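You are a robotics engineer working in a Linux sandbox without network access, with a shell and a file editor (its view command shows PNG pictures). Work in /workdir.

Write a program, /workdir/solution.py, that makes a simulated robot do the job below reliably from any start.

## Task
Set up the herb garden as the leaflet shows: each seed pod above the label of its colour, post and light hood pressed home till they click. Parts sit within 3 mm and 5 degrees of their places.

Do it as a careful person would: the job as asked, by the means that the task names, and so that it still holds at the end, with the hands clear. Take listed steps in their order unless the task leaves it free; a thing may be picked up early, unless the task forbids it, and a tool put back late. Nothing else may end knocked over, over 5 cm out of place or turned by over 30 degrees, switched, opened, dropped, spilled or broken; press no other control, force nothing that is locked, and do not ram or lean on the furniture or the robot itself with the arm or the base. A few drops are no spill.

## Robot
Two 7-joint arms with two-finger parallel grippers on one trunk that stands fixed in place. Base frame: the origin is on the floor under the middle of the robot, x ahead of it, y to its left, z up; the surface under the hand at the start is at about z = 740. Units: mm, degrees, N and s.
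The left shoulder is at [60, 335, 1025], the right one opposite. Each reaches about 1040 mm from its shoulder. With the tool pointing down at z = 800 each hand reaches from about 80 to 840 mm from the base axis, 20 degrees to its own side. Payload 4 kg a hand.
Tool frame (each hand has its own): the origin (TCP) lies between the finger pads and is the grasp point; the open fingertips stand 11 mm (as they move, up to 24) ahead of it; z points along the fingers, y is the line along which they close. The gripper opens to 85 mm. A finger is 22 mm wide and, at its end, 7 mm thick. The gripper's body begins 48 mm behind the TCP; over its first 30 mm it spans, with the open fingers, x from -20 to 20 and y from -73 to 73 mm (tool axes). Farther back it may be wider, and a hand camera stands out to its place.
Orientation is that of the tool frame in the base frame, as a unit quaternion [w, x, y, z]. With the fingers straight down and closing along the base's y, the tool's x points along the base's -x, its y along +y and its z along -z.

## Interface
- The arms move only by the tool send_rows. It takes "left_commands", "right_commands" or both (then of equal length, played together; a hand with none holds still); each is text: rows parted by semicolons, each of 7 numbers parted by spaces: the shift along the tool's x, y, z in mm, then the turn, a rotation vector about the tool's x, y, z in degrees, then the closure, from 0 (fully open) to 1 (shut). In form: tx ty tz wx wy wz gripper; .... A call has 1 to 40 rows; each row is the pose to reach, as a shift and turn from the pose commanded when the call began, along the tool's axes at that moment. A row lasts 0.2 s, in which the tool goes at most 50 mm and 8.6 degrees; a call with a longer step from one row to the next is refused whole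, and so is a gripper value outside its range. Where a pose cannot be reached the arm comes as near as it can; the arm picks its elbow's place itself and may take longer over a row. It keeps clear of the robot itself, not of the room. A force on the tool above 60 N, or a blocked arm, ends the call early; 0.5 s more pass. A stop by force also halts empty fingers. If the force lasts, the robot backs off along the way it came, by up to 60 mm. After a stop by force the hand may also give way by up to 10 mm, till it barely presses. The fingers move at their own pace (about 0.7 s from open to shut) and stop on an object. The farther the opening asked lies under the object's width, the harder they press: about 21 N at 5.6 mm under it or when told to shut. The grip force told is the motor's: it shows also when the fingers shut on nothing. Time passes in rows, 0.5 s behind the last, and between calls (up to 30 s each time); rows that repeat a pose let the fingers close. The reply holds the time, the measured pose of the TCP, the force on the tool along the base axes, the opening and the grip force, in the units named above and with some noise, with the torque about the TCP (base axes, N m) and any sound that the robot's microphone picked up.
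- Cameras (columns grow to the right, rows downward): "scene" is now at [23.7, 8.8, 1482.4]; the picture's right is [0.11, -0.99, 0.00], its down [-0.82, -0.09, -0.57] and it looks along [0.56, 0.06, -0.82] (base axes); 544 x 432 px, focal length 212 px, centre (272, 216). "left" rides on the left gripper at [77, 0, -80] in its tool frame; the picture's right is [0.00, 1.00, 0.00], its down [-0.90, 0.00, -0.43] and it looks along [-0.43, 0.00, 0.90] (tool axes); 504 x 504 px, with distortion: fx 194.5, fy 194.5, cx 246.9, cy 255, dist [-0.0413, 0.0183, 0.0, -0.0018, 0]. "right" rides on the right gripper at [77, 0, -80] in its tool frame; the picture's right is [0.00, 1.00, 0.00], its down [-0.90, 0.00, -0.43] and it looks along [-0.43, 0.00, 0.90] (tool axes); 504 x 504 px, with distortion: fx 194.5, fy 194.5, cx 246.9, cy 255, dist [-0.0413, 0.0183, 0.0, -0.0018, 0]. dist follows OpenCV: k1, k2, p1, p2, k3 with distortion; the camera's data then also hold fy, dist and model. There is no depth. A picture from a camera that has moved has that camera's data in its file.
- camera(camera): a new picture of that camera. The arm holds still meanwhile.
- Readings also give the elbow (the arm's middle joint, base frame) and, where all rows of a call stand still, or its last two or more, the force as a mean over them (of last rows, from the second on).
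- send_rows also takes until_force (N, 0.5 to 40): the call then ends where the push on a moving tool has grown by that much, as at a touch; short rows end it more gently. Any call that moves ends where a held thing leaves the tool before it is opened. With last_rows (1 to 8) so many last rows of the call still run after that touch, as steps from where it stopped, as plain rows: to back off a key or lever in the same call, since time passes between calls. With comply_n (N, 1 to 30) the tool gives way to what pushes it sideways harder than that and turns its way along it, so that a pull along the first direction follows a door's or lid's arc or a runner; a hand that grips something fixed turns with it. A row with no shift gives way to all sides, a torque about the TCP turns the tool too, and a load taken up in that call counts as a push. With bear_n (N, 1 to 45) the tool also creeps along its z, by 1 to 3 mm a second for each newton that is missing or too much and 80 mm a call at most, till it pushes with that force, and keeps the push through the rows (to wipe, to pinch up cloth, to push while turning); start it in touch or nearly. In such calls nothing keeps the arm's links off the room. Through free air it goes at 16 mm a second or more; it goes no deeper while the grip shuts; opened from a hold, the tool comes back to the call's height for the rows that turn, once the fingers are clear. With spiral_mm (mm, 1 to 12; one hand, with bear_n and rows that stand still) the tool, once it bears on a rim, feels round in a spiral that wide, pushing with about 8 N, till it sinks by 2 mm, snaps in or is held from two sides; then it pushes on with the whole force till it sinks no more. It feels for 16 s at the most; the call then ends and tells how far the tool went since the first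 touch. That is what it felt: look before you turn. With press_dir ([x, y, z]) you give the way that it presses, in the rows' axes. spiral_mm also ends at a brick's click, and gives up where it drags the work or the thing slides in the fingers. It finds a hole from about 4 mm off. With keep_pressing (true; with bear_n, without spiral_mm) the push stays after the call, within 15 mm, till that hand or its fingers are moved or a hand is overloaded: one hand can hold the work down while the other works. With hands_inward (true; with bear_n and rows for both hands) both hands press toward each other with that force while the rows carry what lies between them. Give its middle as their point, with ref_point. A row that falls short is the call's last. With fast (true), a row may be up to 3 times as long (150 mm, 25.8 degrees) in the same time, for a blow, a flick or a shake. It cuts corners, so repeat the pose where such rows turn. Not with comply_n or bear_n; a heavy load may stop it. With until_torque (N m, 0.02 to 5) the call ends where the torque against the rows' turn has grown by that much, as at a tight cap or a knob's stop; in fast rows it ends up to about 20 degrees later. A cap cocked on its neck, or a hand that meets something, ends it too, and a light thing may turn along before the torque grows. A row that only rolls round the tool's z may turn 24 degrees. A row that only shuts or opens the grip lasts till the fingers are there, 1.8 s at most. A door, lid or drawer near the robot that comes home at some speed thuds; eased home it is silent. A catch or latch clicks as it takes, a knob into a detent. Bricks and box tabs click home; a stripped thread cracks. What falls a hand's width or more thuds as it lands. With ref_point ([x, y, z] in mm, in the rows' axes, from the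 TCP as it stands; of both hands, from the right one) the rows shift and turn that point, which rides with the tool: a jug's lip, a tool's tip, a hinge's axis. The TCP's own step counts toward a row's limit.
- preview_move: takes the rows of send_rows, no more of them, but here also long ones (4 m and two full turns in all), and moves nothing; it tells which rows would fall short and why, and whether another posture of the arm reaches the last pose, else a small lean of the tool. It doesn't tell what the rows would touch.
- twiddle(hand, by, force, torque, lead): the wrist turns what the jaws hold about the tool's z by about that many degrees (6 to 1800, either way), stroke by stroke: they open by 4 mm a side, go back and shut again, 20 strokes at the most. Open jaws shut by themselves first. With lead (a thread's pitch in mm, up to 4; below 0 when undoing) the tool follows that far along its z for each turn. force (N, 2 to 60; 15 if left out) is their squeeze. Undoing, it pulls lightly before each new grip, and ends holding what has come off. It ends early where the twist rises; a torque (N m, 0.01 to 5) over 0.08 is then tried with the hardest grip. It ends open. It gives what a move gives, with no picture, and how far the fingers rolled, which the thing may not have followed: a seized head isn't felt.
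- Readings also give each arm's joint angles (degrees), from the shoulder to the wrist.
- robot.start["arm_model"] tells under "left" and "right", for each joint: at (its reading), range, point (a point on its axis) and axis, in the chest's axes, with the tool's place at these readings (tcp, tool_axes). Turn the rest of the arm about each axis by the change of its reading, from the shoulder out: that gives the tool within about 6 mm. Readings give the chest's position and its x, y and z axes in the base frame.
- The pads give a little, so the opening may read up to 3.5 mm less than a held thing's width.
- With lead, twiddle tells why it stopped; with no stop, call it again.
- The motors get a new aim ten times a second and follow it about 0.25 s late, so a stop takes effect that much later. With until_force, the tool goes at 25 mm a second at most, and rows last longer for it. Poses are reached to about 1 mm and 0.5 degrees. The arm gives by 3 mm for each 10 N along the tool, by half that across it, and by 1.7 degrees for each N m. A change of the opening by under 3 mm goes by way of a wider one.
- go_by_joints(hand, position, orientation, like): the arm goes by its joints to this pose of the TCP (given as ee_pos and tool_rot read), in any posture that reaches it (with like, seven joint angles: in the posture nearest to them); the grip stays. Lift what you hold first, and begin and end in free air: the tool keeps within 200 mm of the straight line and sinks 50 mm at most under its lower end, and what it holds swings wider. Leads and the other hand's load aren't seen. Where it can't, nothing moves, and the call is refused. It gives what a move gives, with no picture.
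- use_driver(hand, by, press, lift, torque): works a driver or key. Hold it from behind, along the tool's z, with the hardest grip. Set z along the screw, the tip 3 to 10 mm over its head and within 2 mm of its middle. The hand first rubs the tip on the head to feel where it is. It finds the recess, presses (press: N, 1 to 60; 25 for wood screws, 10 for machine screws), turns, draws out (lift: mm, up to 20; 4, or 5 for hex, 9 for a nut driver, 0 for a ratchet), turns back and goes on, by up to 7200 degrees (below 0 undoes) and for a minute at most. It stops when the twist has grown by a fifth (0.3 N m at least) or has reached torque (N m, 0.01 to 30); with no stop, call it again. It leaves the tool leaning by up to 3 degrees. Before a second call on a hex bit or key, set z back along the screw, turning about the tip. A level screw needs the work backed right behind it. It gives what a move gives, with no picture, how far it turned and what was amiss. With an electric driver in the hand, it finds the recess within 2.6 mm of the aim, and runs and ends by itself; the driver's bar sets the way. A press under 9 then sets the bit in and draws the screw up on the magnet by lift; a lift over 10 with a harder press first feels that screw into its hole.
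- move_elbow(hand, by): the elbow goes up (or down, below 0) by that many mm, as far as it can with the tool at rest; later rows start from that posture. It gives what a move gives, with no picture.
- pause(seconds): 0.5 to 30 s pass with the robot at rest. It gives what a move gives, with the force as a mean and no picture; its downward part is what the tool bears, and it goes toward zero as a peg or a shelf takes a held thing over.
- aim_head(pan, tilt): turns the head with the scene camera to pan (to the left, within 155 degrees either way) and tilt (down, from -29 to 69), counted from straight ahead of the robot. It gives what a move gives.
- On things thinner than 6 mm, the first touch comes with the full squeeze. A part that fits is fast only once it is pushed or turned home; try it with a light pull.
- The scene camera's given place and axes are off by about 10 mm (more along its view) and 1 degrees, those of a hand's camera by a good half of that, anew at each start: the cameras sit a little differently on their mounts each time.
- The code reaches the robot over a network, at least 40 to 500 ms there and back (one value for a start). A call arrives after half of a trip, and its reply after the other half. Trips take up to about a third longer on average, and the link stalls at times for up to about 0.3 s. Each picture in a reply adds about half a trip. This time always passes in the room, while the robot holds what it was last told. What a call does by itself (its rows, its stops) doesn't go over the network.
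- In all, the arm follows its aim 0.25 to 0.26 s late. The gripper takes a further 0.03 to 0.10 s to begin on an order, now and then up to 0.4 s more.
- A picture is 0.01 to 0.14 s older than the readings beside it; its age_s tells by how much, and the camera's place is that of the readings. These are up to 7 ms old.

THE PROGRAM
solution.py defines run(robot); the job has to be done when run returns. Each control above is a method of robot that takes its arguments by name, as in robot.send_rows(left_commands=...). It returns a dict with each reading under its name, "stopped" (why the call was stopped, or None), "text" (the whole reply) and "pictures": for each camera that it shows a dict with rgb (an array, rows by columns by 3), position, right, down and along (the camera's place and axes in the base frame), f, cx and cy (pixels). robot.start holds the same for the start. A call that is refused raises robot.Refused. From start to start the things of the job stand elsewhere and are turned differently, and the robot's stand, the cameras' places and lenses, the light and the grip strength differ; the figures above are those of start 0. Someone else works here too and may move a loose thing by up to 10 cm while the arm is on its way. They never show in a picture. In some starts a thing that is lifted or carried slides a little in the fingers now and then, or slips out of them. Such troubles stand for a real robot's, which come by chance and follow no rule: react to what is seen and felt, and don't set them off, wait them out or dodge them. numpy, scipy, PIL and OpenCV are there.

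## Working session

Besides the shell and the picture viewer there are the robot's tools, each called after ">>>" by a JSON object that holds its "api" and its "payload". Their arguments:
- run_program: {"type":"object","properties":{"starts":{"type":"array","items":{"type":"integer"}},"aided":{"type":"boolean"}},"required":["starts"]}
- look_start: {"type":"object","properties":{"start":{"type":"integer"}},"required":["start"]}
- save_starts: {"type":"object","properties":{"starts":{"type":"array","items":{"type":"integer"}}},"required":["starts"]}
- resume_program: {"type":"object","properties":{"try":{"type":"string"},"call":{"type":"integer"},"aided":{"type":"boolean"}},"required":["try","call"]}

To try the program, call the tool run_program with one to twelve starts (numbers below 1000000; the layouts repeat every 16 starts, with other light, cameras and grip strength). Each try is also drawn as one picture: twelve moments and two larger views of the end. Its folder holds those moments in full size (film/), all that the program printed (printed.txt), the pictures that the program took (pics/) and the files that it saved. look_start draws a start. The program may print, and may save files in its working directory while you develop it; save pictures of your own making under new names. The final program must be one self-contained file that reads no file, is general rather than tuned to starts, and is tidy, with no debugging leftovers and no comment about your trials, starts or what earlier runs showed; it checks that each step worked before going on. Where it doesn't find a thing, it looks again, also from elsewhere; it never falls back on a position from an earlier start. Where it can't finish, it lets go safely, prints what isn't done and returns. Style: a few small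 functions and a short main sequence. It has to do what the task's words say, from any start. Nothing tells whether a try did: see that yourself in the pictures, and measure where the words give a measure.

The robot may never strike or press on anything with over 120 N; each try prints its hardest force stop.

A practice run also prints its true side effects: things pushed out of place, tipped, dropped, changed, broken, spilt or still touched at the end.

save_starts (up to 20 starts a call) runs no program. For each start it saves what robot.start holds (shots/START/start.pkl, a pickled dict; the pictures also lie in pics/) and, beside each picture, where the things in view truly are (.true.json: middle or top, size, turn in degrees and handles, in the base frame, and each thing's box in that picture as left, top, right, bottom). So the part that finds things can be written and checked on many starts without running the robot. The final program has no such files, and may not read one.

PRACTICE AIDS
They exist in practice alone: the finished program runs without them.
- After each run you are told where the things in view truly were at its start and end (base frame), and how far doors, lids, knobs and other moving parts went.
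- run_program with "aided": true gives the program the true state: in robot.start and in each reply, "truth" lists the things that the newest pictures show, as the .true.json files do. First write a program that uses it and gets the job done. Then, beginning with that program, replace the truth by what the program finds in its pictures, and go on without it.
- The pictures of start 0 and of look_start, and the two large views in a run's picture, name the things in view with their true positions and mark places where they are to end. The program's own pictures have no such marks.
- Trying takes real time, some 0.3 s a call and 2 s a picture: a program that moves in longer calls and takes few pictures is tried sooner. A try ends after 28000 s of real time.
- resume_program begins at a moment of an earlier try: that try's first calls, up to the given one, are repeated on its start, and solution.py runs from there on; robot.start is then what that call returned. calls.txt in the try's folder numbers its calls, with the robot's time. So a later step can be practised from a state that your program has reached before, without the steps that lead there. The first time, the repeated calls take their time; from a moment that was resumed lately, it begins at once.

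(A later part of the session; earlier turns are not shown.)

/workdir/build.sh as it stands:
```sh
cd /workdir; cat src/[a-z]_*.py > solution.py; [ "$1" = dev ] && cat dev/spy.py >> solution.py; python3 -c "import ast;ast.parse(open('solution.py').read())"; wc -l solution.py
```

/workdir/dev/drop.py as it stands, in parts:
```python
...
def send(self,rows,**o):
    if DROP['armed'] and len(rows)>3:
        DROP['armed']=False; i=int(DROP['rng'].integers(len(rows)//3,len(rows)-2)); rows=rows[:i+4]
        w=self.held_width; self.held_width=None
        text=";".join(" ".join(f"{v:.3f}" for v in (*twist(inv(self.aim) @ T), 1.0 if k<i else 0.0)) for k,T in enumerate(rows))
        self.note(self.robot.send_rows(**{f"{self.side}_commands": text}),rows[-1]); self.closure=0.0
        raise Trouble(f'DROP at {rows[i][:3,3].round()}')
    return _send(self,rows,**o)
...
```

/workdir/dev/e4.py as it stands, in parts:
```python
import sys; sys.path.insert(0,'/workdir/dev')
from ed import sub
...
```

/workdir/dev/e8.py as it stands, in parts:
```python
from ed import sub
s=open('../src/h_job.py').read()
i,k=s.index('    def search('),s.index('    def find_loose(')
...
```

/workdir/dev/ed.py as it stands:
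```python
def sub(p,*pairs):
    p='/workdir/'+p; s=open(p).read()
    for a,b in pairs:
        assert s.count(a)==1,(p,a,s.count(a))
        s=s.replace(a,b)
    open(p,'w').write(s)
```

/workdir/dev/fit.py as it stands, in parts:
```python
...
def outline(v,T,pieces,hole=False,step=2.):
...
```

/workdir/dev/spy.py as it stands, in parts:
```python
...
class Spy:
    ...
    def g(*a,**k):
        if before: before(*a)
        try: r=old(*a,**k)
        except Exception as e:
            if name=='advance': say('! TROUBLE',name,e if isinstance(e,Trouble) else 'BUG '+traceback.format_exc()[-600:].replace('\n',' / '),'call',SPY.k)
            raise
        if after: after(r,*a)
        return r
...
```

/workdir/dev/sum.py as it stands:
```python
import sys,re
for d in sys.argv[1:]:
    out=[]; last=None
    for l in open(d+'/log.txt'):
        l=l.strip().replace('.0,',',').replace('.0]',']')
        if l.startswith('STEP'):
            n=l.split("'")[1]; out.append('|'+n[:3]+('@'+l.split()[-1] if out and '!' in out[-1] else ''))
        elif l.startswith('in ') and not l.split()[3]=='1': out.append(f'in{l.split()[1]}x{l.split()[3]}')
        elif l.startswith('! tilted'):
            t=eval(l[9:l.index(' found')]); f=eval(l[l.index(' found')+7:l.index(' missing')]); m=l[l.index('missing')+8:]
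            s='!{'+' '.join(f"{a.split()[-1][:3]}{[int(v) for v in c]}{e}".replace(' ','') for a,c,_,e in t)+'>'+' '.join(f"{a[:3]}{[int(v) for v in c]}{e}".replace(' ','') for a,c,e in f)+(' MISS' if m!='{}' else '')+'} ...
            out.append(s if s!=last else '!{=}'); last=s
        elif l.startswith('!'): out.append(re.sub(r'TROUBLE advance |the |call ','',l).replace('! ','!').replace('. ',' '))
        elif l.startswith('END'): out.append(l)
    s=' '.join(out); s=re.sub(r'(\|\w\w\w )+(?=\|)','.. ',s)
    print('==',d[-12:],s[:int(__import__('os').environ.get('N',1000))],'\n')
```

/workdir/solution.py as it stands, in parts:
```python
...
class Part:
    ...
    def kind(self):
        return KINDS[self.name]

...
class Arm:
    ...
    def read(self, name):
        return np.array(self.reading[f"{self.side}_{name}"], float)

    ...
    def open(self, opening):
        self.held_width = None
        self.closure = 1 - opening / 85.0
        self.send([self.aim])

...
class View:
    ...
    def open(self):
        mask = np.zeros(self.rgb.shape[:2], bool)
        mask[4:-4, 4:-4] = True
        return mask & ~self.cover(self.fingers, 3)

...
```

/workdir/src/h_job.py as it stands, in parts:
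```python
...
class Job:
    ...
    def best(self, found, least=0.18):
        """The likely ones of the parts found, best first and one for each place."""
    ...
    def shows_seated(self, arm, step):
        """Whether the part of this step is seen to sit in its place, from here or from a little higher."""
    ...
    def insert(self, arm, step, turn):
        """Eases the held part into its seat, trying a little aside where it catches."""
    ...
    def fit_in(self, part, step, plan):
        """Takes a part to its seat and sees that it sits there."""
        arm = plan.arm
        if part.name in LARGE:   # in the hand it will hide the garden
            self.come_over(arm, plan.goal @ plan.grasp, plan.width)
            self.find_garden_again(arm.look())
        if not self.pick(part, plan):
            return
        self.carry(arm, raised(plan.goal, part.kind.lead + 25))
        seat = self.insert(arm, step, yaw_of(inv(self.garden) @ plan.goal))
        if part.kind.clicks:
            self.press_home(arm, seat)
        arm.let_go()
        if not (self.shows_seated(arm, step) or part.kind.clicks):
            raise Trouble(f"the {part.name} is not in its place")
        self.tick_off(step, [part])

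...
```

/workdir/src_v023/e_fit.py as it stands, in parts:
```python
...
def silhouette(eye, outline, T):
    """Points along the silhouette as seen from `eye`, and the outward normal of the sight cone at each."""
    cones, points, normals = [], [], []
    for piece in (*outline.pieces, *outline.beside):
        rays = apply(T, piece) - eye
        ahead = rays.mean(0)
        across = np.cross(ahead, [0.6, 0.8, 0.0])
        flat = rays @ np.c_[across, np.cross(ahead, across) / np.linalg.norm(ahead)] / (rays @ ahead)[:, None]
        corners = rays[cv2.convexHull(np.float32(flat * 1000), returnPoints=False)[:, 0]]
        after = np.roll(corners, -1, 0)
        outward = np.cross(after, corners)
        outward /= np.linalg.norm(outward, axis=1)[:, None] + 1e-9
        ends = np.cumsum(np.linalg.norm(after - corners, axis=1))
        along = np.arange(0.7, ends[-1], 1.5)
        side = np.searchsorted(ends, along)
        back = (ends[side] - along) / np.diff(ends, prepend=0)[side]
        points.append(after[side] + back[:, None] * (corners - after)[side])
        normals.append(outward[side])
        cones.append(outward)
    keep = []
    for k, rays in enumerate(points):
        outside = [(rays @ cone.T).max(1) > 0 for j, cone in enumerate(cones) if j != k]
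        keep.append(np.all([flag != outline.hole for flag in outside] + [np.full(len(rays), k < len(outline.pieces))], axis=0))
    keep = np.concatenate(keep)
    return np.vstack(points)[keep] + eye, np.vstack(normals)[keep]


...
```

```bash
cd /workdir; N=400 python3 dev/sum.py runs/025_start* | grep -v '^$'; grep -h "pressed" runs/025_start*/log.txt | sort | uniq -c | sort -k3 -n | awk '{print $3,$4,$1}' | xargs; cat runs/025_start*/printed.txt | head
```

```text
== 025_start128 .. |blu !blue is not where it was 127 |blu@153 |red !it slipped out of fingers 178 |red@204 .. |hoo END 337 708.7 cpu 79 
== 025_start129 |dec in0.2x2 .. |hoo END 270 571.2 cpu 37 
== 025_start130 .. |hoo END 271 541.7 cpu 39 
== 025_start131 |dec in0.2x2 .. |hoo END 271 640.7 cpu 37 
== 025_start132 .. |pot in4.8x2 .. |yel !yellow is not where it was 165 |yel@191 .. |hoo in0.1x4 END 315 616.0 cpu 59 
== 025_start133 .. |hoo END 268 545.8 cpu 36 
== 025_start134 .. |hoo END 268 506.2 cpu 35 
== 025_start135 .. |pot !pot is not where it was 45 |pot@71 .. |hoo END 303 627.8 cpu 51 
== 025_start136 |dec !it slipped out of fingers 33 |dec@58 .. |pot !it slipped out of fingers 137 |pot@164 !aside pot 83 0 164 |pot@183 .. |hoo END 366 717.7 cpu 74 
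== 025_start137 .. |hoo END 269 535.0 cpu 38 
== 025_start138 .. |dom !dome is not where it was 206 |dom@231 .. |hoo END 299 659.0 cpu 52 
== 025_start139 .. |dom !it slipped out of fingers 225 |dom@251 .. |hoo END 305 664.7 cpu 54 
-0.3 True 1 -0.1 True 5 0.0 True 3 0.1 True 6 0.2 True 4 0.3 True 2 0.4 True 2 2.6 True 1
```

View /workdir/runs/025_start129/film.png

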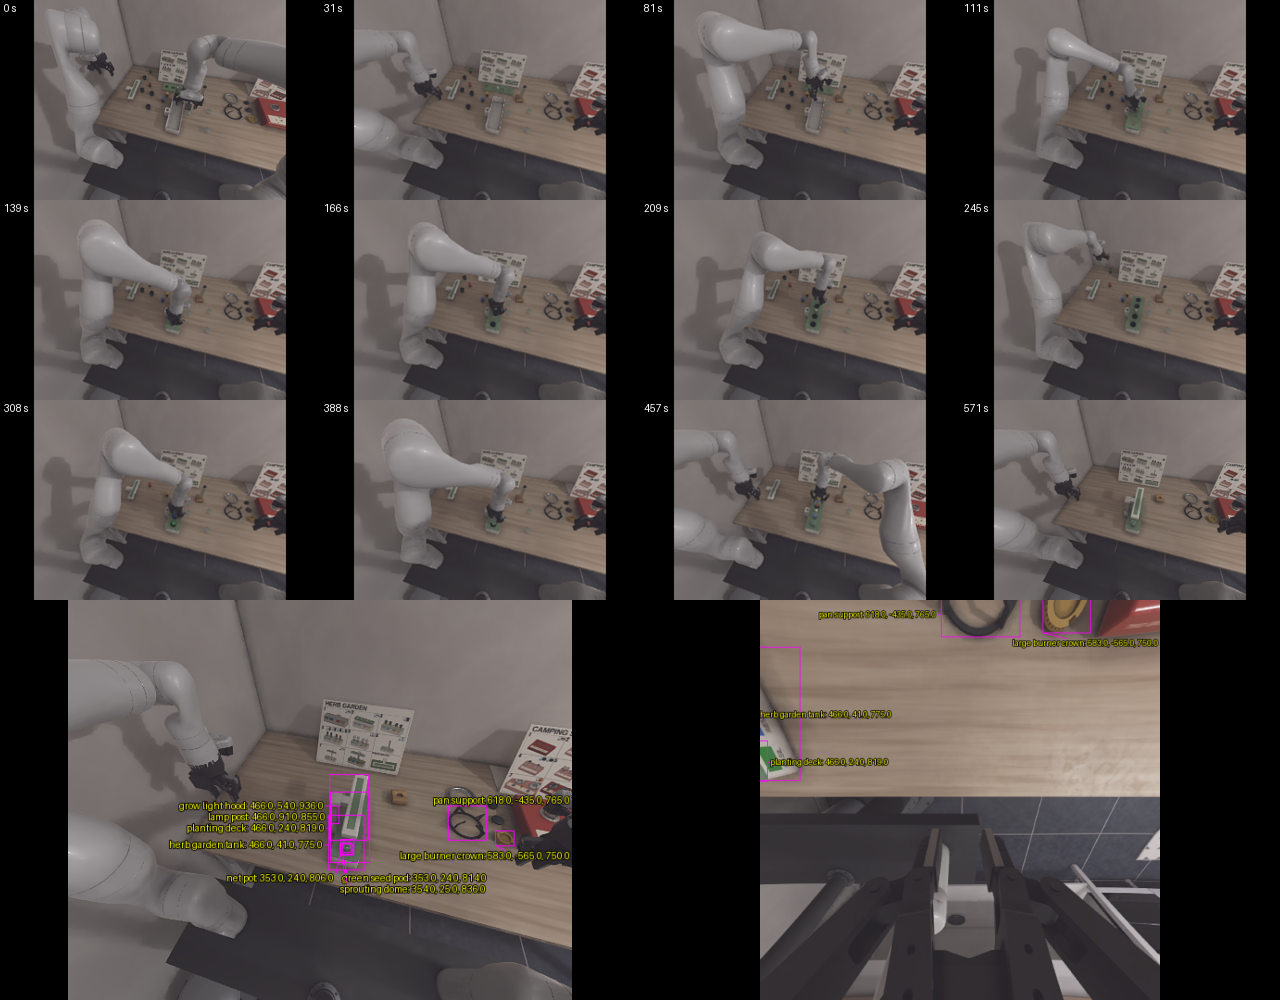

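```bash
cd /workdir; for a in 025_start128:178 025_start136:33 025_start136:137 025_start139:225 024_start125:152 024_start125:272; do d=${a%:*}; c=${a#*:}; awk -v c=$c '$1>=c-2 && $1<=c' runs/$d/spy.txt | tail -2 | cut -c1-62 | xargs; done; awk 'length>120' src/*.py | wc -l; awk 'length>120 {print FILENAME": "FNR}' src/*.py | xargs; python3 -m pyflakes --version 2>&1 | head -1
```

```text
176 send grip 379.9 left [662.5, 321.5, 798.5] w 26.1 F [0.9, 178 send carry 383.0 left [627.3, 205.2, 837.3] w 0.2 F [-0.3,
31 send grip 90.7 right [762.8, -27.1, 779.9] w 22.0 F [0.1, 0 33 send carry 93.5 right [684.3, -8.3, 868.3] w 0.0 F [-0.5, 0
135 send grip 277.1 left [661.2, 323.8, 785.8] w 41.3 F [0.6, 137 send carry 280.4 left [518.9, 173.4, 814.3] w 0.0 F [-0.1,
223 send grip 475.3 right [393.4, -257.8, 776.2] w 42.4 F [-0. 225 send carry 478.6 right [511.5, -155.9, 839.2] w 0.0 F [0.2
150 send grip 317.0 left [430.7, 348.0, 786.1] w 42.8 F [0.0, 152 send carry 320.2 left [455.9, 225.5, 837.4] w 0.0 F [0.2,
270 send grip 560.8 left [496.7, 259.5, 797.4] w 26.7 F [-0.1, 272 send carry 563.9 left [503.1, 169.4, 888.6] w 0.0 F [0.1,
1
src/e_fit.py: 34
python3.13: No module named pyflakes
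```

```bash
cd /workdir; cat > /tmp/e1.py <<'EOF'
import sys; sys.path.insert(0,'/workdir/dev')
from ed import sub
sub('src/e_fit.py',('''        keep.append(np.all([flag != outline.hole for flag in outside] + [np.full(len(rays), k < len(outline.pieces))], axis=0))
''','''        own = np.full(len(rays), k < len(outline.pieces))
        keep.append(np.all([own, *(flag != outline.hole for flag in outside)], axis=0))
'''))
sub('src/h_job.py',('''        if not (self.shows_seated(arm, step) or part.kind.clicks):
''','''        if not (self.shows_seated(arm, step) or part.kind.clicks and arm.clicked):
'''))
EOF
python3 /tmp/e1.py; sh build.sh; python3 - <<'EOF'
import ast,re
s=open('/workdir/solution.py').read(); t=ast.parse(s)
names=[n.name for n in ast.walk(t) if isinstance(n,(ast.FunctionDef,ast.ClassDef))]+[a.asname or a.name for n in ast.walk(t) if isinstance(n,(ast.Import,ast.ImportFrom)) for a in n.names]+[x.id for n in t.body if isinstance(n,ast.Assign) for x in ast.walk(n.targets[0]) if isinstance(x,ast.Name)]
print([n for n in names if len(re.findall(r'\b'+n+r'\b',s))<2])
print(sorted(((n.end_lineno-n.lineno+1,n.name) for n in ast.walk(t) if isinstance(n,ast.FunctionDef)),reverse=True)[:8])
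EOF
cp solution.py sol_v026.py
```

```text
1329 solution.py
['run']
[(37, 'fit'), (28, 'find_edges'), (27, 'askew'), (26, 'silhouette'), (24, 'survey'), (23, 'pick'), (22, 'low_way'), (19, 'advance')]
```

>>> {"api": "run_program", "payload": {"starts": [140,141,142,143,144,145,146,147,148,149,150,151]}}

```text
start 140: the program ran to its end; ended at 703 s after 305 calls; force stops 0; side effects: none; picture: runs/026_start140/film.png
truly, at the start (base frame, mm): herb garden tank middle [628.0, 36.0, 775.0], turned -87.0 degrees; planting deck middle [773.0, 50.0, 755.0], turned -90.0 degrees; net pot middle [437.0, 200.0, 759.0], turned -167.0 degrees; green seed pod middle [569.0, 350.0, 763.0], turned -176.0 degrees; sprouting dome middle [563.0, -187.0, 758.0], turned 24.0 degrees; net pot middle [503.0, 288.0, 759.0], turned 33.0 degrees; blue seed pod middle [742.0, 236.0, 763.0], turned 13.0 degrees; sprouting dome middle [409.0, -217.0, 758.0], turned 62.0 degrees; net pot middle [622.0, 246.0, 759.0], turned 81.0 degrees; red seed pod middle [496.0, 181.0, 763.0], turned -145.0 degrees; sprouting dome middle [467.0, 117.0, 758.0], turned 106.0 degrees; net pot middle [684.0, 250.0, 759.0], turned 94.0 degrees; yellow seed pod middle [792.0, 439.0, 763.0], turned 179.0 degrees; sprouting dome middle [483.0, 9.0, 758.0], turned -25.0 degrees; lamp post middle [777.0, -192.0, 831.0], turned -91.0 degrees; grow light hood middle [517.0, 518.0, 752.0], turned 6.0 degrees
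truly, at the end (base frame, mm): herb garden tank middle [624.0, 38.0, 775.0], turned -86.0 degrees; planting deck middle [606.0, 37.0, 819.0], turned -86.0 degrees; net pot middle [608.0, -10.0, 806.0], turned -174.0 degrees; green seed pod middle [598.0, 148.0, 814.0], turned 157.0 degrees; sprouting dome middle [609.0, -10.0, 836.0], turned 44.0 degrees; net pot middle [613.0, -75.0, 806.0], turned 32.0 degrees; blue seed pod middle [602.0, 84.0, 814.0], turned -63.0 degrees; sprouting dome middle [612.0, -75.0, 836.0], turned 81.0 degrees; net pot middle [598.0, 148.0, 806.0], turned 72.0 degrees; red seed pod middle [608.0, -9.0, 814.0], turned 144.0 degrees; sprouting dome middle [603.0, 83.0, 836.0], turned 95.0 degrees; net pot middle [602.0, 83.0, 806.0], turned 24.0 degrees; yellow seed pod middle [613.0, -75.0, 814.0], turned 137.0 degrees; sprouting dome middle [599.0, 148.0, 836.0], turned -36.0 degrees; lamp post middle [674.0, 41.0, 855.0], turned -87.0 degrees; grow light hood middle [637.0, 39.0, 936.0], turned -86.0 degrees

start 141: the program ran to its end; ended at 633 s after 309 calls; force stops 0; side effects: none; picture: runs/026_start141/film.png
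truly, at the start (base frame, mm): herb garden tank middle [548.0, -8.0, 775.0], turned -92.0 degrees; planting deck middle [713.0, 43.0, 755.0], turned 84.0 degrees; net pot middle [390.0, 23.0, 759.0], turned 3.0 degrees; green seed pod middle [797.0, 235.0, 763.0], turned 140.0 degrees; sprouting dome middle [411.0, -276.0, 758.0], turned -105.0 degrees; net pot middle [429.0, 345.0, 759.0], turned -84.0 degrees; blue seed pod middle [674.0, 359.0, 763.0], turned -56.0 degrees; sprouting dome middle [387.0, -127.0, 758.0], turned -31.0 degrees; net pot middle [418.0, 128.0, 759.0], turned -104.0 degrees; red seed pod middle [347.0, 78.0, 763.0], turned -161.0 degrees; sprouting dome middle [774.0, -338.0, 758.0], turned 11.0 degrees; net pot middle [579.0, 226.0, 759.0], turned -158.0 degrees; yellow seed pod middle [498.0, 257.0, 763.0], turned -28.0 degrees; sprouting dome middle [603.0, -255.0, 758.0], turned 146.0 degrees; lamp post middle [694.0, -181.0, 831.0], turned -84.0 degrees; grow light hood middle [573.0, 453.0, 752.0], turned 2.0 degrees
truly, at the end (base frame, mm): herb garden tank middle [548.0, -9.0, 775.0], turned -92.0 degrees; planting deck middle [530.0, -9.0, 819.0], turned 88.0 degrees; net pot middle [534.0, 103.0, 806.0], turned 13.0 degrees; green seed pod middle [534.0, 102.0, 814.0], turned 91.0 degrees; sprouting dome middle [528.0, -56.0, 836.0], turned -93.0 degrees; net pot middle [525.0, -121.0, 806.0], turned -58.0 degrees; blue seed pod middle [531.0, 39.0, 814.0], turned -56.0 degrees; sprouting dome middle [534.0, 103.0, 836.0], turned -40.0 degrees; net pot middle [532.0, 38.0, 806.0], turned -119.0 degrees; red seed pod middle [528.0, -55.0, 814.0], turned -165.0 degrees; sprouting dome middle [524.0, -121.0, 836.0], turned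 26.0 degrees; net pot middle [528.0, -55.0, 806.0], turned -170.0 degrees; yellow seed pod middle [524.0, -120.0, 814.0], turned -29.0 degrees; sprouting dome middle [532.0, 38.0, 836.0], turned -154.0 degrees; lamp post middle [598.0, -11.0, 855.0], turned -92.0 degrees; grow light hood middle [561.0, -9.0, 936.0], turned -92.0 degrees

start 142: the program ran to its end; ended at 516 s after 269 calls; force stops 0; side effects: none; picture: runs/026_start142/film.png
truly, at the start (base frame, mm): herb garden tank middle [564.0, 83.0, 775.0], turned -89.0 degrees; planting deck middle [716.0, 65.0, 755.0], turned -92.0 degrees; net pot middle [768.0, 343.0, 759.0], turned 112.0 degrees; green seed pod middle [434.0, 175.0, 763.0], turned 132.0 degrees; sprouting dome middle [455.0, -305.0, 758.0], turned -62.0 degrees; net pot middle [369.0, 218.0, 759.0], turned 114.0 degrees; blue seed pod middle [834.0, 391.0, 763.0], turned 175.0 degrees; sprouting dome middle [365.0, -5.0, 758.0], turned 124.0 degrees; net pot middle [548.0, 317.0, 759.0], turned 56.0 degrees; red seed pod middle [680.0, 313.0, 763.0], turned -153.0 degrees; sprouting dome middle [634.0, -161.0, 758.0], turned 21.0 degrees; net pot middle [434.0, 93.0, 759.0], turned -120.0 degrees; yellow seed pod middle [849.0, 309.0, 763.0], turned 135.0 degrees; sprouting dome middle [757.0, -214.0, 758.0], turned -57.0 degrees; lamp post middle [659.0, -259.0, 831.0], turned -118.0 degrees; grow light hood middle [596.0, 494.0, 752.0], turned -153.0 degrees
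truly, at the end (base frame, mm): herb garden tank middle [562.0, 85.0, 775.0], turned -90.0 degrees; planting deck middle [543.0, 85.0, 819.0], turned -90.0 degrees; net pot middle [542.0, -28.0, 806.0], turned 68.0 degrees; green seed pod middle [544.0, 195.0, 814.0], turned 87.0 degrees; sprouting dome middle [542.0, -27.0, 836.0], turned -31.0 degrees; net pot middle [543.0, 131.0, 806.0], turned 96.0 degrees; blue seed pod middle [543.0, 130.0, 814.0], turned 113.0 degrees; sprouting dome middle [543.0, 196.0, 836.0], turned 123.0 degrees; net pot middle [543.0, 37.0, 806.0], turned 29.0 degrees; red seed pod middle [542.0, 36.0, 814.0], turned 177.0 degrees; sprouting dome middle [544.0, 132.0, 836.0], turned 97.0 degrees; net pot middle [543.0, 196.0, 806.0], turned -134.0 degrees; yellow seed pod middle [541.0, -28.0, 814.0], turned -123.0 degrees; sprouting dome middle [542.0, 38.0, 836.0], turned 3.0 degrees; lamp post middle [612.0, 85.0, 855.0], turned -90.0 degrees; grow light hood middle [575.0, 85.0, 936.0], turned -90.0 degrees

start 143: the program ran to its end; ended at 802 s after 369 calls; force stops 0; side effects: none; picture: runs/026_start143/film.png
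truly, at the start (base frame, mm): herb garden tank middle [476.0, -108.0, 775.0], turned 21.0 degrees; planting deck middle [714.0, 58.0, 755.0], turned -90.0 degrees; net pot middle [368.0, 115.0, 759.0], turned 105.0 degrees; green seed pod middle [695.0, 242.0, 763.0], turned -88.0 degrees; sprouting dome middle [532.0, -367.0, 758.0], turned 179.0 degrees; net pot middle [418.0, 239.0, 759.0], turned -159.0 degrees; blue seed pod middle [351.0, 176.0, 763.0], turned 78.0 degrees; sprouting dome middle [383.0, -387.0, 758.0], turned -159.0 degrees; net pot middle [610.0, 168.0, 759.0], turned -67.0 degrees; red seed pod middle [546.0, 213.0, 763.0], turned -98.0 degrees; sprouting dome middle [436.0, -302.0, 758.0], turned 99.0 degrees; net pot middle [832.0, 314.0, 759.0], turned -16.0 degrees; yellow seed pod middle [701.0, 334.0, 763.0], turned 171.0 degrees; sprouting dome middle [701.0, -362.0, 758.0], turned -176.0 degrees; lamp post middle [702.0, -239.0, 831.0], turned -85.0 degrees; grow light hood middle [528.0, 453.0, 752.0], turned 52.0 degrees
truly, at the end (base frame, mm): herb garden tank middle [477.0, -110.0, 775.0], turned 21.0 degrees; planting deck middle [485.0, -127.0, 819.0], turned -159.0 degrees; net pot middle [380.0, -167.0, 806.0], turned 81.0 degrees; green seed pod middle [380.0, -167.0, 814.0], turned -99.0 degrees; sprouting dome middle [440.0, -143.0, 836.0], turned -173.0 degrees; net pot middle [440.0, -144.0, 806.0], turned -153.0 degrees; blue seed pod middle [440.0, -144.0, 814.0], turned 86.0 degrees; sprouting dome middle [528.0, -111.0, 836.0], turned -150.0 degrees; sprouting dome middle [379.0, -166.0, 836.0], turned 105.0 degrees; net pot middle [529.0, -110.0, 806.0], turned -38.0 degrees; sprouting dome middle [588.0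, -88.0, 836.0], turned -154.0 degrees; lamp post middle [460.0, -63.0, 855.0], turned 21.0 degrees; grow light hood middle [473.0, -98.0, 936.0], turned 21.0 degrees; pan support middle [568.0, -485.0, 765.0], turned 80.0 degrees; large burner crown middle [533.0, -615.0, 750.0], turned -55.0 degrees

start 144: the program ran to its end; ended at 621 s after 309 calls; force stops 0; side effects: none; picture: runs/026_start144/film.png
truly, at the start (base frame, mm): herb garden tank middle [566.0, 19.0, 775.0], turned -83.0 degrees; planting deck middle [723.0, 0.0, 755.0], turned -90.0 degrees; net pot middle [606.0, 248.0, 759.0], turned 130.0 degrees; green seed pod middle [716.0, 294.0, 763.0], turned -85.0 degrees; sprouting dome middle [366.0, -112.0, 758.0], turned 14.0 degrees; net pot middle [358.0, 117.0, 759.0], turned 19.0 degrees; blue seed pod middle [756.0, 238.0, 763.0], turned -105.0 degrees; sprouting dome middle [594.0, -346.0, 758.0], turned -40.0 degrees; net pot middle [411.0, 230.0, 759.0], turned -99.0 degrees; red seed pod middle [661.0, 321.0, 763.0], turned 111.0 degrees; sprouting dome middle [445.0, -265.0, 758.0], turned 16.0 degrees; net pot middle [432.0, 62.0, 759.0], turned -163.0 degrees; yellow seed pod middle [486.0, 231.0, 763.0], turned -112.0 degrees; sprouting dome middle [818.0, -247.0, 758.0], turned -49.0 degrees; lamp post middle [662.0, -238.0, 831.0], turned -112.0 degrees; grow light hood middle [623.0, 449.0, 752.0], turned 16.0 degrees
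truly, at the end (base frame, mm): herb garden tank middle [575.0, 18.0, 775.0], turned -83.0 degrees; planting deck middle [557.0, 16.0, 819.0], turned -83.0 degrees; net pot middle [562.0, -32.0, 806.0], turned 119.0 degrees; green seed pod middle [545.0, 126.0, 814.0], turned -110.0 degrees; sprouting dome middle [545.0, 126.0, 836.0], turned 19.0 degrees; net pot middle [552.0, 61.0, 806.0], turned 8.0 degrees; blue seed pod middle [552.0, 62.0, 814.0], turned -157.0 degrees; sprouting dome middle [563.0, -32.0, 836.0], turned 9.0 degrees; net pot middle [570.0, -95.0, 806.0], turned -121.0 degrees; red seed pod middle [563.0, -32.0, 814.0], turned 93.0 degrees; sprouting dome middle [551.0, 61.0, 836.0], turned 38.0 degrees; net pot middle [544.0, 126.0, 806.0], turned -173.0 degrees; yellow seed pod middle [570.0, -95.0, 814.0], turned -89.0 degrees; sprouting dome middle [570.0, -96.0, 836.0], turned 3.0 degrees; lamp post middle [625.0, 24.0, 855.0], turned -83.0 degrees; grow light hood middle [588.0, 19.0, 936.0], turned -83.0 degrees

start 145: the program ran to its end; ended at 538 s after 273 calls; force stops 0; side effects: none; picture: runs/026_start145/film.png
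truly, at the start (base frame, mm): herb garden tank middle [466.0, 40.0, 775.0], turned -1.0 degrees; planting deck middle [773.0, 50.0, 755.0], turned -90.0 degrees; net pot middle [837.0, 417.0, 759.0], turned -178.0 degrees; green seed pod middle [952.0, 389.0, 763.0], turned 78.0 degrees; sprouting dome middle [616.0, -78.0, 758.0], turned 171.0 degrees; net pot middle [640.0, 274.0, 759.0], turned 63.0 degrees; blue seed pod middle [589.0, 156.0, 763.0], turned -5.0 degrees; sprouting dome middle [399.0, -220.0, 758.0], turned -71.0 degrees; net pot middle [487.0, 258.0, 759.0], turned 88.0 degrees; red seed pod middle [741.0, 326.0, 763.0], turned 162.0 degrees; sprouting dome middle [515.0, -77.0, 758.0], turned -151.0 degrees; net pot middle [660.0, 378.0, 759.0], turned -80.0 degrees; yellow seed pod middle [661.0, 132.0, 763.0], turned -11.0 degrees; sprouting dome middle [567.0, -237.0, 758.0], turned 153.0 degrees; lamp post middle [689.0, -159.0, 831.0], turned -82.0 degrees; grow light hood middle [655.0, 491.0, 752.0], turned 5.0 degrees
truly, at the end (base frame, mm): herb garden tank middle [469.0, 40.0, 775.0], turned -1.0 degrees; planting deck middle [469.0, 22.0, 819.0], turned 179.0 degrees; green seed pod middle [358.0, 25.0, 814.0], turned -59.0 degrees; net pot middle [358.0, 25.0, 806.0], turned 68.0 degrees; sprouting dome middle [358.0, 24.0, 836.0], turned -90.0 degrees; lamp post middle [470.0, 90.0, 855.0], turned -1.0 degrees; grow light hood middle [469.0, 52.0, 936.0], turned -1.0 degrees; pan support middle [618.0, -435.0, 765.0], turned 80.0 degrees; large burner crown middle [583.0, -565.0, 750.0], turned -55.0 degrees

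start 146: the program ran to its end; ended at 551 s after 290 calls; force stops 0; side effects: none; picture: runs/026_start146/film.png
truly, at the start (base frame, mm): herb garden tank middle [403.0, -12.0, 775.0], turned -20.0 degrees; planting deck middle [723.0, 0.0, 755.0], turned -90.0 degrees; net pot middle [562.0, 155.0, 759.0], turned -65.0 degrees; green seed pod middle [622.0, 206.0, 763.0], turned -109.0 degrees; sprouting dome middle [719.0, -354.0, 758.0], turned 119.0 degrees; net pot middle [777.0, 296.0, 759.0], turned 70.0 degrees; blue seed pod middle [698.0, 212.0, 763.0], turned 135.0 degrees; sprouting dome middle [518.0, -171.0, 758.0], turned 11.0 degrees; net pot middle [415.0, 146.0, 759.0], turned -177.0 degrees; red seed pod middle [696.0, 267.0, 763.0], turned 74.0 degrees; sprouting dome middle [482.0, -287.0, 758.0], turned -50.0 degrees; net pot middle [579.0, 277.0, 759.0], turned -62.0 degrees; yellow seed pod middle [362.0, 266.0, 763.0], turned -53.0 degrees; sprouting dome middle [601.0, -300.0, 758.0], turned -72.0 degrees; lamp post middle [696.0, -203.0, 831.0], turned -97.0 degrees; grow light hood middle [562.0, 496.0, 752.0], turned 37.0 degrees
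truly, at the end (base frame, mm): herb garden tank middle [404.0, -12.0, 775.0], turned -20.0 degrees; planting deck middle [399.0, -29.0, 819.0], turned -20.0 degrees; net pot middle [354.0, -12.0, 806.0], turned -84.0 degrees; green seed pod middle [295.0, 10.0, 814.0], turned -115.0 degrees; sprouting dome middle [503.0, -68.0, 836.0], turned 143.0 degrees; net pot middle [503.0, -68.0, 806.0], turned 66.0 degrees; blue seed pod middle [354.0, -12.0, 814.0], turned 144.0 degrees; sprouting dome middle [294.0, 10.0, 836.0], turned 52.0 degrees; net pot middle [294.0, 10.0, 806.0], turned 176.0 degrees; sprouting dome middle [354.0, -13.0, 836.0], turned -54.0 degrees; net pot middle [443.0, -45.0, 806.0], turned -80.0 degrees; sprouting dome middle [443.0, -46.0, 836.0], turned -64.0 degrees; lamp post middle [422.0, 35.0, 855.0], turned -21.0 degrees; grow light hood middle [409.0, 0.0, 936.0], turned -20.0 degrees; pan support middle [568.0, -485.0, 765.0], turned 80.0 degrees; large burner crown middle [533.0, -615.0, 750.0], turned -55.0 degrees

start 147: the program ran to its end; ended at 550 s after 274 calls; force stops 0; side effects: none; picture: runs/026_start147/film.png
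truly, at the start (base frame, mm): herb garden tank middle [416.0, 145.0, 775.0], turned 6.0 degrees; planting deck middle [661.0, -3.0, 755.0], turned -97.0 degrees; net pot middle [584.0, 363.0, 759.0], turned 156.0 degrees; green seed pod middle [744.0, 302.0, 763.0], turned 42.0 degrees; net pot middle [367.0, 352.0, 759.0], turned 152.0 degrees; blue seed pod middle [823.0, 354.0, 763.0], turned -115.0 degrees; sprouting dome middle [571.0, -202.0, 758.0], turned 172.0 degrees; net pot middle [429.0, 280.0, 759.0], turned 59.0 degrees; red seed pod middle [735.0, 413.0, 763.0], turned -104.0 degrees; sprouting dome middle [533.0, 0.0, 758.0], turned 132.0 degrees; net pot middle [733.0, 226.0, 759.0], turned 159.0 degrees; yellow seed pod middle [556.0, 426.0, 763.0], turned 138.0 degrees; sprouting dome middle [500.0, -211.0, 758.0], turned -104.0 degrees; lamp post middle [693.0, -215.0, 831.0], turned -97.0 degrees; grow light hood middle [795.0, 549.0, 752.0], turned -23.0 degrees
truly, at the end (base frame, mm): herb garden tank middle [418.0, 144.0, 775.0], turned 5.0 degrees; planting deck middle [421.0, 125.0, 819.0], turned -175.0 degrees; net pot middle [467.0, 129.0, 806.0], turned 162.0 degrees; green seed pod middle [309.0, 115.0, 814.0], turned -44.0 degrees; sprouting dome middle [532.0, 135.0, 836.0], turned -53.0 degrees; net pot middle [373.0, 120.0, 806.0], turned 146.0 degrees; sprouting dome middle [467.0, 129.0, 836.0], turned 179.0 degrees; net pot middle [309.0, 115.0, 806.0], turned 69.0 degrees; sprouting dome middle [309.0, 115.0, 836.0], turned 145.0 degrees; net pot middle [532.0, 136.0, 806.0], turned 170.0 degrees; sprouting dome middle [373.0, 120.0, 836.0], turned -101.0 degrees; lamp post middle [414.0, 193.0, 855.0], turned 5.0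 degrees; grow light hood middle [417.0, 156.0, 936.0], turned 5.0 degrees; pan support middle [568.0, -385.0, 765.0], turned 80.0 degrees; large burner crown middle [533.0, -515.0, 750.0], turned -55.0 degrees; small burner cover middle [623.0, -515.0, 747.0], turned 90.0 degrees

start 148: the program ran to its end; ended at 531 s after 273 calls; force stops 0; side effects: none; picture: runs/026_start148/film.png
truly, at the start (base frame, mm): herb garden tank middle [430.0, 30.0, 775.0], turned -68.0 degrees; planting deck middle [718.0, 0.0, 755.0], turned -89.0 degrees; net pot middle [639.0, 251.0, 759.0], turned 27.0 degrees; green seed pod middle [723.0, 258.0, 763.0], turned -142.0 degrees; sprouting dome middle [483.0, -332.0, 758.0], turned 31.0 degrees; net pot middle [841.0, 288.0, 759.0], turned 71.0 degrees; blue seed pod middle [704.0, 311.0, 763.0], turned 53.0 degrees; sprouting dome middle [557.0, -212.0, 758.0], turned -86.0 degrees; net pot middle [520.0, 273.0, 759.0], turned 43.0 degrees; red seed pod middle [618.0, 9.0, 763.0], turned 45.0 degrees; sprouting dome middle [454.0, -206.0, 758.0], turned 143.0 degrees; net pot middle [425.0, 240.0, 759.0], turned 53.0 degrees; yellow seed pod middle [766.0, 348.0, 763.0], turned 71.0 degrees; sprouting dome middle [709.0, -307.0, 758.0], turned -166.0 degrees; lamp post middle [683.0, -221.0, 831.0], turned -113.0 degrees; grow light hood middle [572.0, 466.0, 752.0], turned -32.0 degrees
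truly, at the end (base frame, mm): herb garden tank middle [430.0, 30.0, 775.0], turned -68.0 degrees; planting deck middle [414.0, 23.0, 819.0], turned -68.0 degrees; net pot middle [432.0, -21.0, 806.0], turned 23.0 degrees; green seed pod middle [371.0, 126.0, 814.0], turned -163.0 degrees; sprouting dome middle [431.0, -22.0, 836.0], turned 75.0 degrees; net pot middle [456.0, -80.0, 806.0], turned 29.0 degrees; blue seed pod middle [395.0, 66.0, 814.0], turned 30.0 degrees; sprouting dome middle [396.0, 66.0, 836.0], turned -61.0 degrees; net pot middle [395.0, 66.0, 806.0], turned 37.0 degrees; red seed pod middle [432.0, -22.0, 814.0], turned 40.0 degrees; sprouting dome middle [372.0, 126.0, 836.0], turned 170.0 degrees; net pot middle [371.0, 126.0, 806.0], turned 62.0 degrees; yellow seed pod middle [455.0, -80.0, 814.0], turned 32.0 degrees; sprouting dome middle [456.0, -80.0, 836.0], turned -158.0 degrees; lamp post middle [476.0, 49.0, 855.0], turned -68.0 degrees; grow light hood middle [441.0, 35.0, 936.0], turned -67.0 degrees

start 149: the program ran to its end; ended at 642 s after 298 calls; force stops 0; side effects: none; picture: runs/026_start149/film.png
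truly, at the start (base frame, mm): herb garden tank middle [573.0, -5.0, 775.0], turned -89.0 degrees; planting deck middle [723.0, 0.0, 755.0], turned -90.0 degrees; net pot middle [444.0, 106.0, 759.0], turned 19.0 degrees; green seed pod middle [543.0, 222.0, 763.0], turned 124.0 degrees; sprouting dome middle [408.0, -158.0, 758.0], turned -111.0 degrees; net pot middle [365.0, 208.0, 759.0], turned -3.0 degrees; blue seed pod middle [657.0, 213.0, 763.0], turned -52.0 degrees; sprouting dome middle [798.0, -353.0, 758.0], turned -33.0 degrees; net pot middle [418.0, 35.0, 759.0], turned 61.0 degrees; red seed pod middle [841.0, 251.0, 763.0], turned 109.0 degrees; sprouting dome middle [396.0, -33.0, 758.0], turned -13.0 degrees; net pot middle [719.0, 287.0, 759.0], turned -94.0 degrees; yellow seed pod middle [740.0, 193.0, 763.0], turned 174.0 degrees; sprouting dome middle [467.0, -253.0, 758.0], turned 50.0 degrees; lamp post middle [693.0, -227.0, 831.0], turned -109.0 degrees; grow light hood middle [682.0, 479.0, 752.0], turned 29.0 degrees
truly, at the end (base frame, mm): herb garden tank middle [572.0, -5.0, 775.0], turned -89.0 degrees; planting deck middle [553.0, -7.0, 819.0], turned -89.0 degrees; net pot middle [552.0, 40.0, 806.0], turned -19.0 degrees; sprouting dome middle [552.0, 40.0, 836.0], turned -94.0 degrees; net pot middle [553.0, -54.0, 806.0], turned 6.0 degrees; blue seed pod middle [552.0, 40.0, 814.0], turned -76.0 degrees; sprouting dome middle [556.0, -117.0, 836.0], turned 13.0 degrees; net pot middle [551.0, 105.0, 806.0], turned 76.0 degrees; red seed pod middle [553.0, -55.0, 814.0], turned 35.0 degrees; sprouting dome middle [550.0, 105.0, 836.0], turned -14.0 degrees; yellow seed pod middle [556.0, -119.0, 814.0], turned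 -166.0 degrees; sprouting dome middle [554.0, -54.0, 836.0], turned 65.0 degrees; grow light hood middle [584.0, -5.0, 936.0], turned -89.0 degrees; pan support middle [568.0, -485.0, 765.0], turned 80.0 degrees; large burner crown middle [533.0, -615.0, 750.0], turned -55.0 degrees

start 150: the program ran to its end; ended at 545 s after 270 calls; force stops 0; side effects: none; picture: runs/026_start150/film.png
truly, at the start (base frame, mm): herb garden tank middle [568.0, -20.0, 775.0], turned -91.0 degrees; planting deck middle [735.0, 80.0, 755.0], turned -90.0 degrees; net pot middle [807.0, 295.0, 759.0], turned -162.0 degrees; green seed pod middle [552.0, 270.0, 763.0], turned 138.0 degrees; sprouting dome middle [815.0, -329.0, 758.0], turned 118.0 degrees; net pot middle [452.0, 149.0, 759.0], turned -82.0 degrees; blue seed pod middle [551.0, 192.0, 763.0], turned 5.0 degrees; sprouting dome middle [451.0, -197.0, 758.0], turned -177.0 degrees; net pot middle [441.0, 43.0, 759.0], turned -149.0 degrees; red seed pod middle [650.0, 225.0, 763.0], turned 16.0 degrees; sprouting dome middle [393.0, -331.0, 758.0], turned 31.0 degrees; net pot middle [611.0, 353.0, 759.0], turned 64.0 degrees; yellow seed pod middle [681.0, 306.0, 763.0], turned 83.0 degrees; sprouting dome middle [429.0, -110.0, 758.0], turned 128.0 degrees; lamp post middle [654.0, -233.0, 831.0], turned -74.0 degrees; grow light hood middle [603.0, 472.0, 752.0], turned 9.0 degrees
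truly, at the end (base frame, mm): herb garden tank middle [568.0, -21.0, 775.0], turned -91.0 degrees; planting deck middle [550.0, -21.0, 819.0], turned -91.0 degrees; net pot middle [547.0, -132.0, 806.0], turned 142.0 degrees; green seed pod middle [551.0, 91.0, 814.0], turned 108.0 degrees; sprouting dome middle [547.0, -132.0, 836.0], turned 161.0 degrees; net pot middle [551.0, 26.0, 806.0], turned -98.0 degrees; blue seed pod middle [550.0, 25.0, 814.0], turned 17.0 degrees; sprouting dome middle [550.0, 26.0, 836.0], turned 167.0 degrees; net pot middle [551.0, 91.0, 806.0], turned -153.0 degrees; red seed pod middle [549.0, -68.0, 814.0], turned -4.0 degrees; sprouting dome middle [548.0, -69.0, 836.0], turned 48.0 degrees; net pot middle [549.0, -68.0, 806.0], turned 52.0 degrees; yellow seed pod middle [547.0, -132.0, 814.0], turned 52.0 degrees; sprouting dome middle [552.0, 90.0, 836.0], turned 93.0 degrees; lamp post middle [618.0, -22.0, 855.0], turned -91.0 degrees; grow light hood middle [580.0, -21.0, 936.0], turned -91.0 degrees

start 151: the program ran to its end; ended at 505 s after 272 calls; force stops 0; side effects: none; picture: runs/026_start151/film.png
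truly, at the start (base frame, mm): herb garden tank middle [566.0, -50.0, 775.0], turned -90.0 degrees; planting deck middle [710.0, -41.0, 755.0], turned -89.0 degrees; net pot middle [449.0, 132.0, 759.0], turned 169.0 degrees; green seed pod middle [667.0, 169.0, 763.0], turned -52.0 degrees; sprouting dome middle [440.0, -178.0, 758.0], turned -130.0 degrees; net pot middle [742.0, 223.0, 759.0], turned -104.0 degrees; blue seed pod middle [665.0, 281.0, 763.0], turned 116.0 degrees; sprouting dome middle [416.0, -43.0, 758.0], turned -171.0 degrees; net pot middle [388.0, 27.0, 759.0], turned 77.0 degrees; red seed pod middle [759.0, 295.0, 763.0], turned -178.0 degrees; sprouting dome middle [650.0, -341.0, 758.0], turned -145.0 degrees; net pot middle [413.0, 227.0, 759.0], turned -125.0 degrees; yellow seed pod middle [565.0, 282.0, 763.0], turned -27.0 degrees; sprouting dome middle [421.0, -308.0, 758.0], turned 2.0 degrees; lamp post middle [779.0, -305.0, 831.0], turned -77.0 degrees; grow light hood middle [637.0, 400.0, 752.0], turned -8.0 degrees
truly, at the end (base frame, mm): herb garden tank middle [566.0, -50.0, 775.0], turned -90.0 degrees; planting deck middle [547.0, -51.0, 819.0], turned -90.0 degrees; net pot middle [547.0, -4.0, 806.0], turned 156.0 degrees; green seed pod middle [547.0, 62.0, 814.0], turned -68.0 degrees; sprouting dome middle [548.0, -4.0, 836.0], turned -179.0 degrees; net pot middle [547.0, -164.0, 806.0], turned 177.0 degrees; blue seed pod middle [546.0, -4.0, 814.0], turned 86.0 degrees; sprouting dome middle [547.0, 60.0, 836.0], turned -151.0 degrees; net pot middle [547.0, 61.0, 806.0], turned 93.0 degrees; red seed pod middle [547.0, -99.0, 814.0], turned 169.0 degrees; sprouting dome middle [547.0, -164.0, 836.0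], turned -114.0 degrees; net pot middle [547.0, -98.0, 806.0], turned -119.0 degrees; yellow seed pod middle [547.0, -163.0, 814.0], turned -54.0 degrees; sprouting dome middle [546.0, -98.0, 836.0], turned 28.0 degrees; lamp post middle [615.0, -50.0, 855.0], turned -90.0 degrees; grow light hood middle [578.0, -50.0, 936.0], turned -90.0 degrees
```

```bash
cd /workdir; ls runs/026_start143 | head; ls runs/026_start143/pics | tail -12 | xargs; tail -22 runs/026_start143/calls.txt | cut -c1-130 | head -8; cat runs/026_*/printed.txt | wc -c; grep -il "left the tool\|thud" runs/026_*/calls.txt
```

```text
calls.txt
film
film.png
pics
printed.txt
solution.py
397_left.json 397_left.png 400_left.json 400_left.png 403_left.json 403_left.png 407_left.json 407_left.png 409_left.json 409_left.png 413_left.json 413_left.png
348 756.8 s send_rows
349 757.1 s camera
350 760.2 s go_by_joints
351 763.4 s go_by_joints
352 764.6 s send_rows
353 764.9 s camera
354 768.8 s go_by_joints
355 771.6 s send_rows
0
```

```bash
cd /workdir/dev; cat > endpics.py <<'EOF'
"""picture of the garden before the hood is fetched, per run; plus number of surveys"""
import sys,glob,json,cv2,numpy as np
ims=[]
for d in sys.argv[1:]:
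    F=sorted(glob.glob(d+'/pics/*_[lr]*.png'),key=lambda f:int(f.split('/')[-1].split('_')[0]))
    im=cv2.imread(F[-9]); best=None
    for f in F[-16:-5]:
        m=cv2.imread(f).astype(float)+1; m/=np.median(m[:300].reshape(-1,3),0); g=((m[...,1]/m[...,2]>1.25)&(m[...,1]/m[...,0]>.95))
        edge=g[:,:3].sum()+g[:,-3:].sum()+g[:3].sum(); s=g.sum()/(1+edge/5)
        if best is None or s>best[0]: best=(s,f,g)
    im=cv2.imread(best[1]); im=np.clip(im*(135/np.median(im[:300])),0,255).astype(np.uint8)[:400]; cv2.putText(im,d[-3:],(5,25),0,.8,(0,255,255),2); ims.append(cv2.resize(im,(420,333),interpolation=cv2.INTER_AREA))
while len(ims)%3: ims.append(ims[0]*0)
cv2.imwrite('a.png',np.vstack([np.hstack(ims[i:i+3]) for i in range(0,len(ims),3)]))
EOF
python3 endpics.py ../runs/026_start{143,145,146,147,149}
```

```text
(no output)
```

View /workdir/dev/a.png

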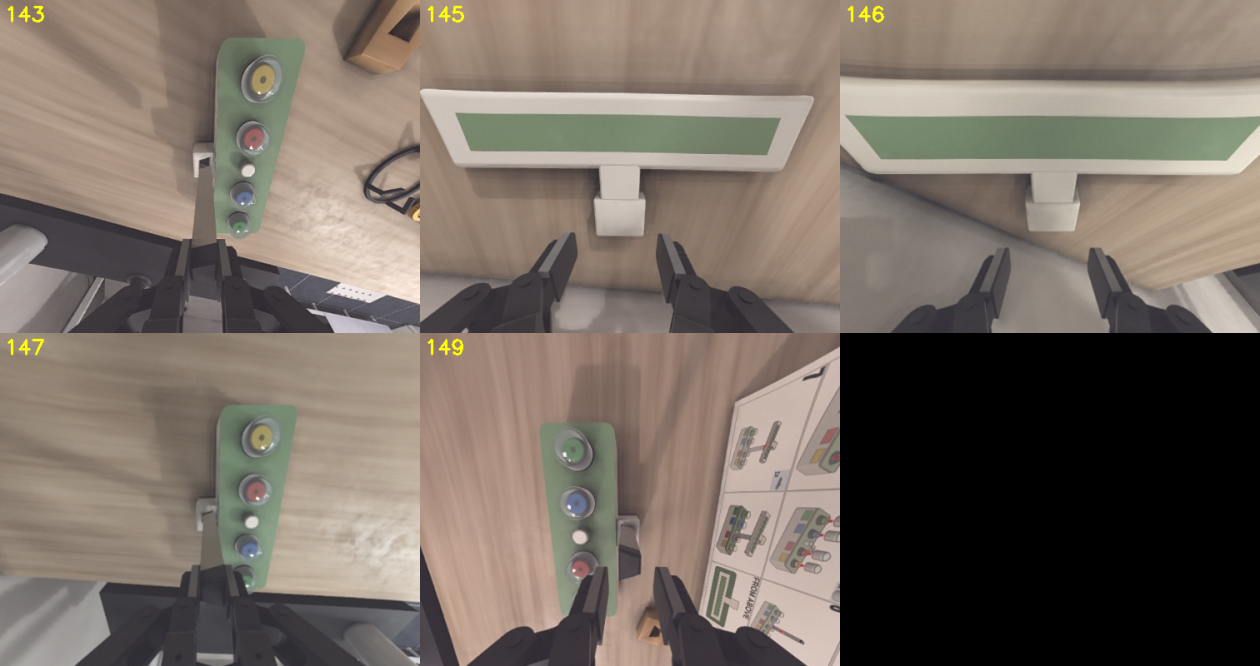

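```bash
cd /workdir/dev; sed -i 's/for f in F\[-16:-5\]/for f in F[-13:-8]/' endpics.py; python3 endpics.py ../runs/026_start{145,146}
```

```text
(no output)
```

View /workdir/dev/a.png

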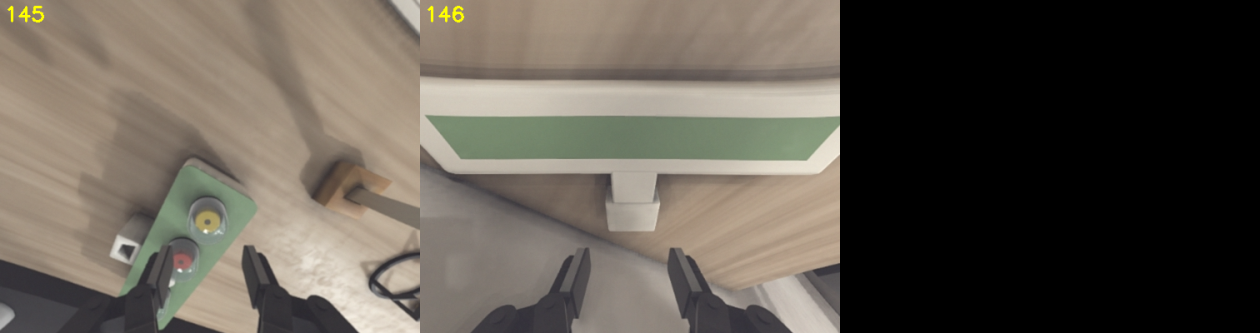

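```bash
cd /workdir; sed -i "s/i=int(DROP\['rng'\].integers(len(rows)\/\/3,len(rows)-2))/i=min(int(DROP['rng'].integers(5,14)),len(rows)-3)/" dev/drop.py; grep -n "integers" dev/drop.py | cut -c1-140; cat > drop.sh <<'EOF'
cd /workdir; sh build.sh dev; cat dev/drop.py >> solution.py; echo "TRIES=14
PLAN=lambda n:(1,{'deck':.6,'post':.6,'hood':.5}.get(n,.22))" >> solution.py
EOF
sh drop.sh
```

```text
6:        DROP['armed']=False; i=min(int(DROP['rng'].integers(5,14)),len(rows)-3); rows=rows[:i+4]
1386 solution.py
```

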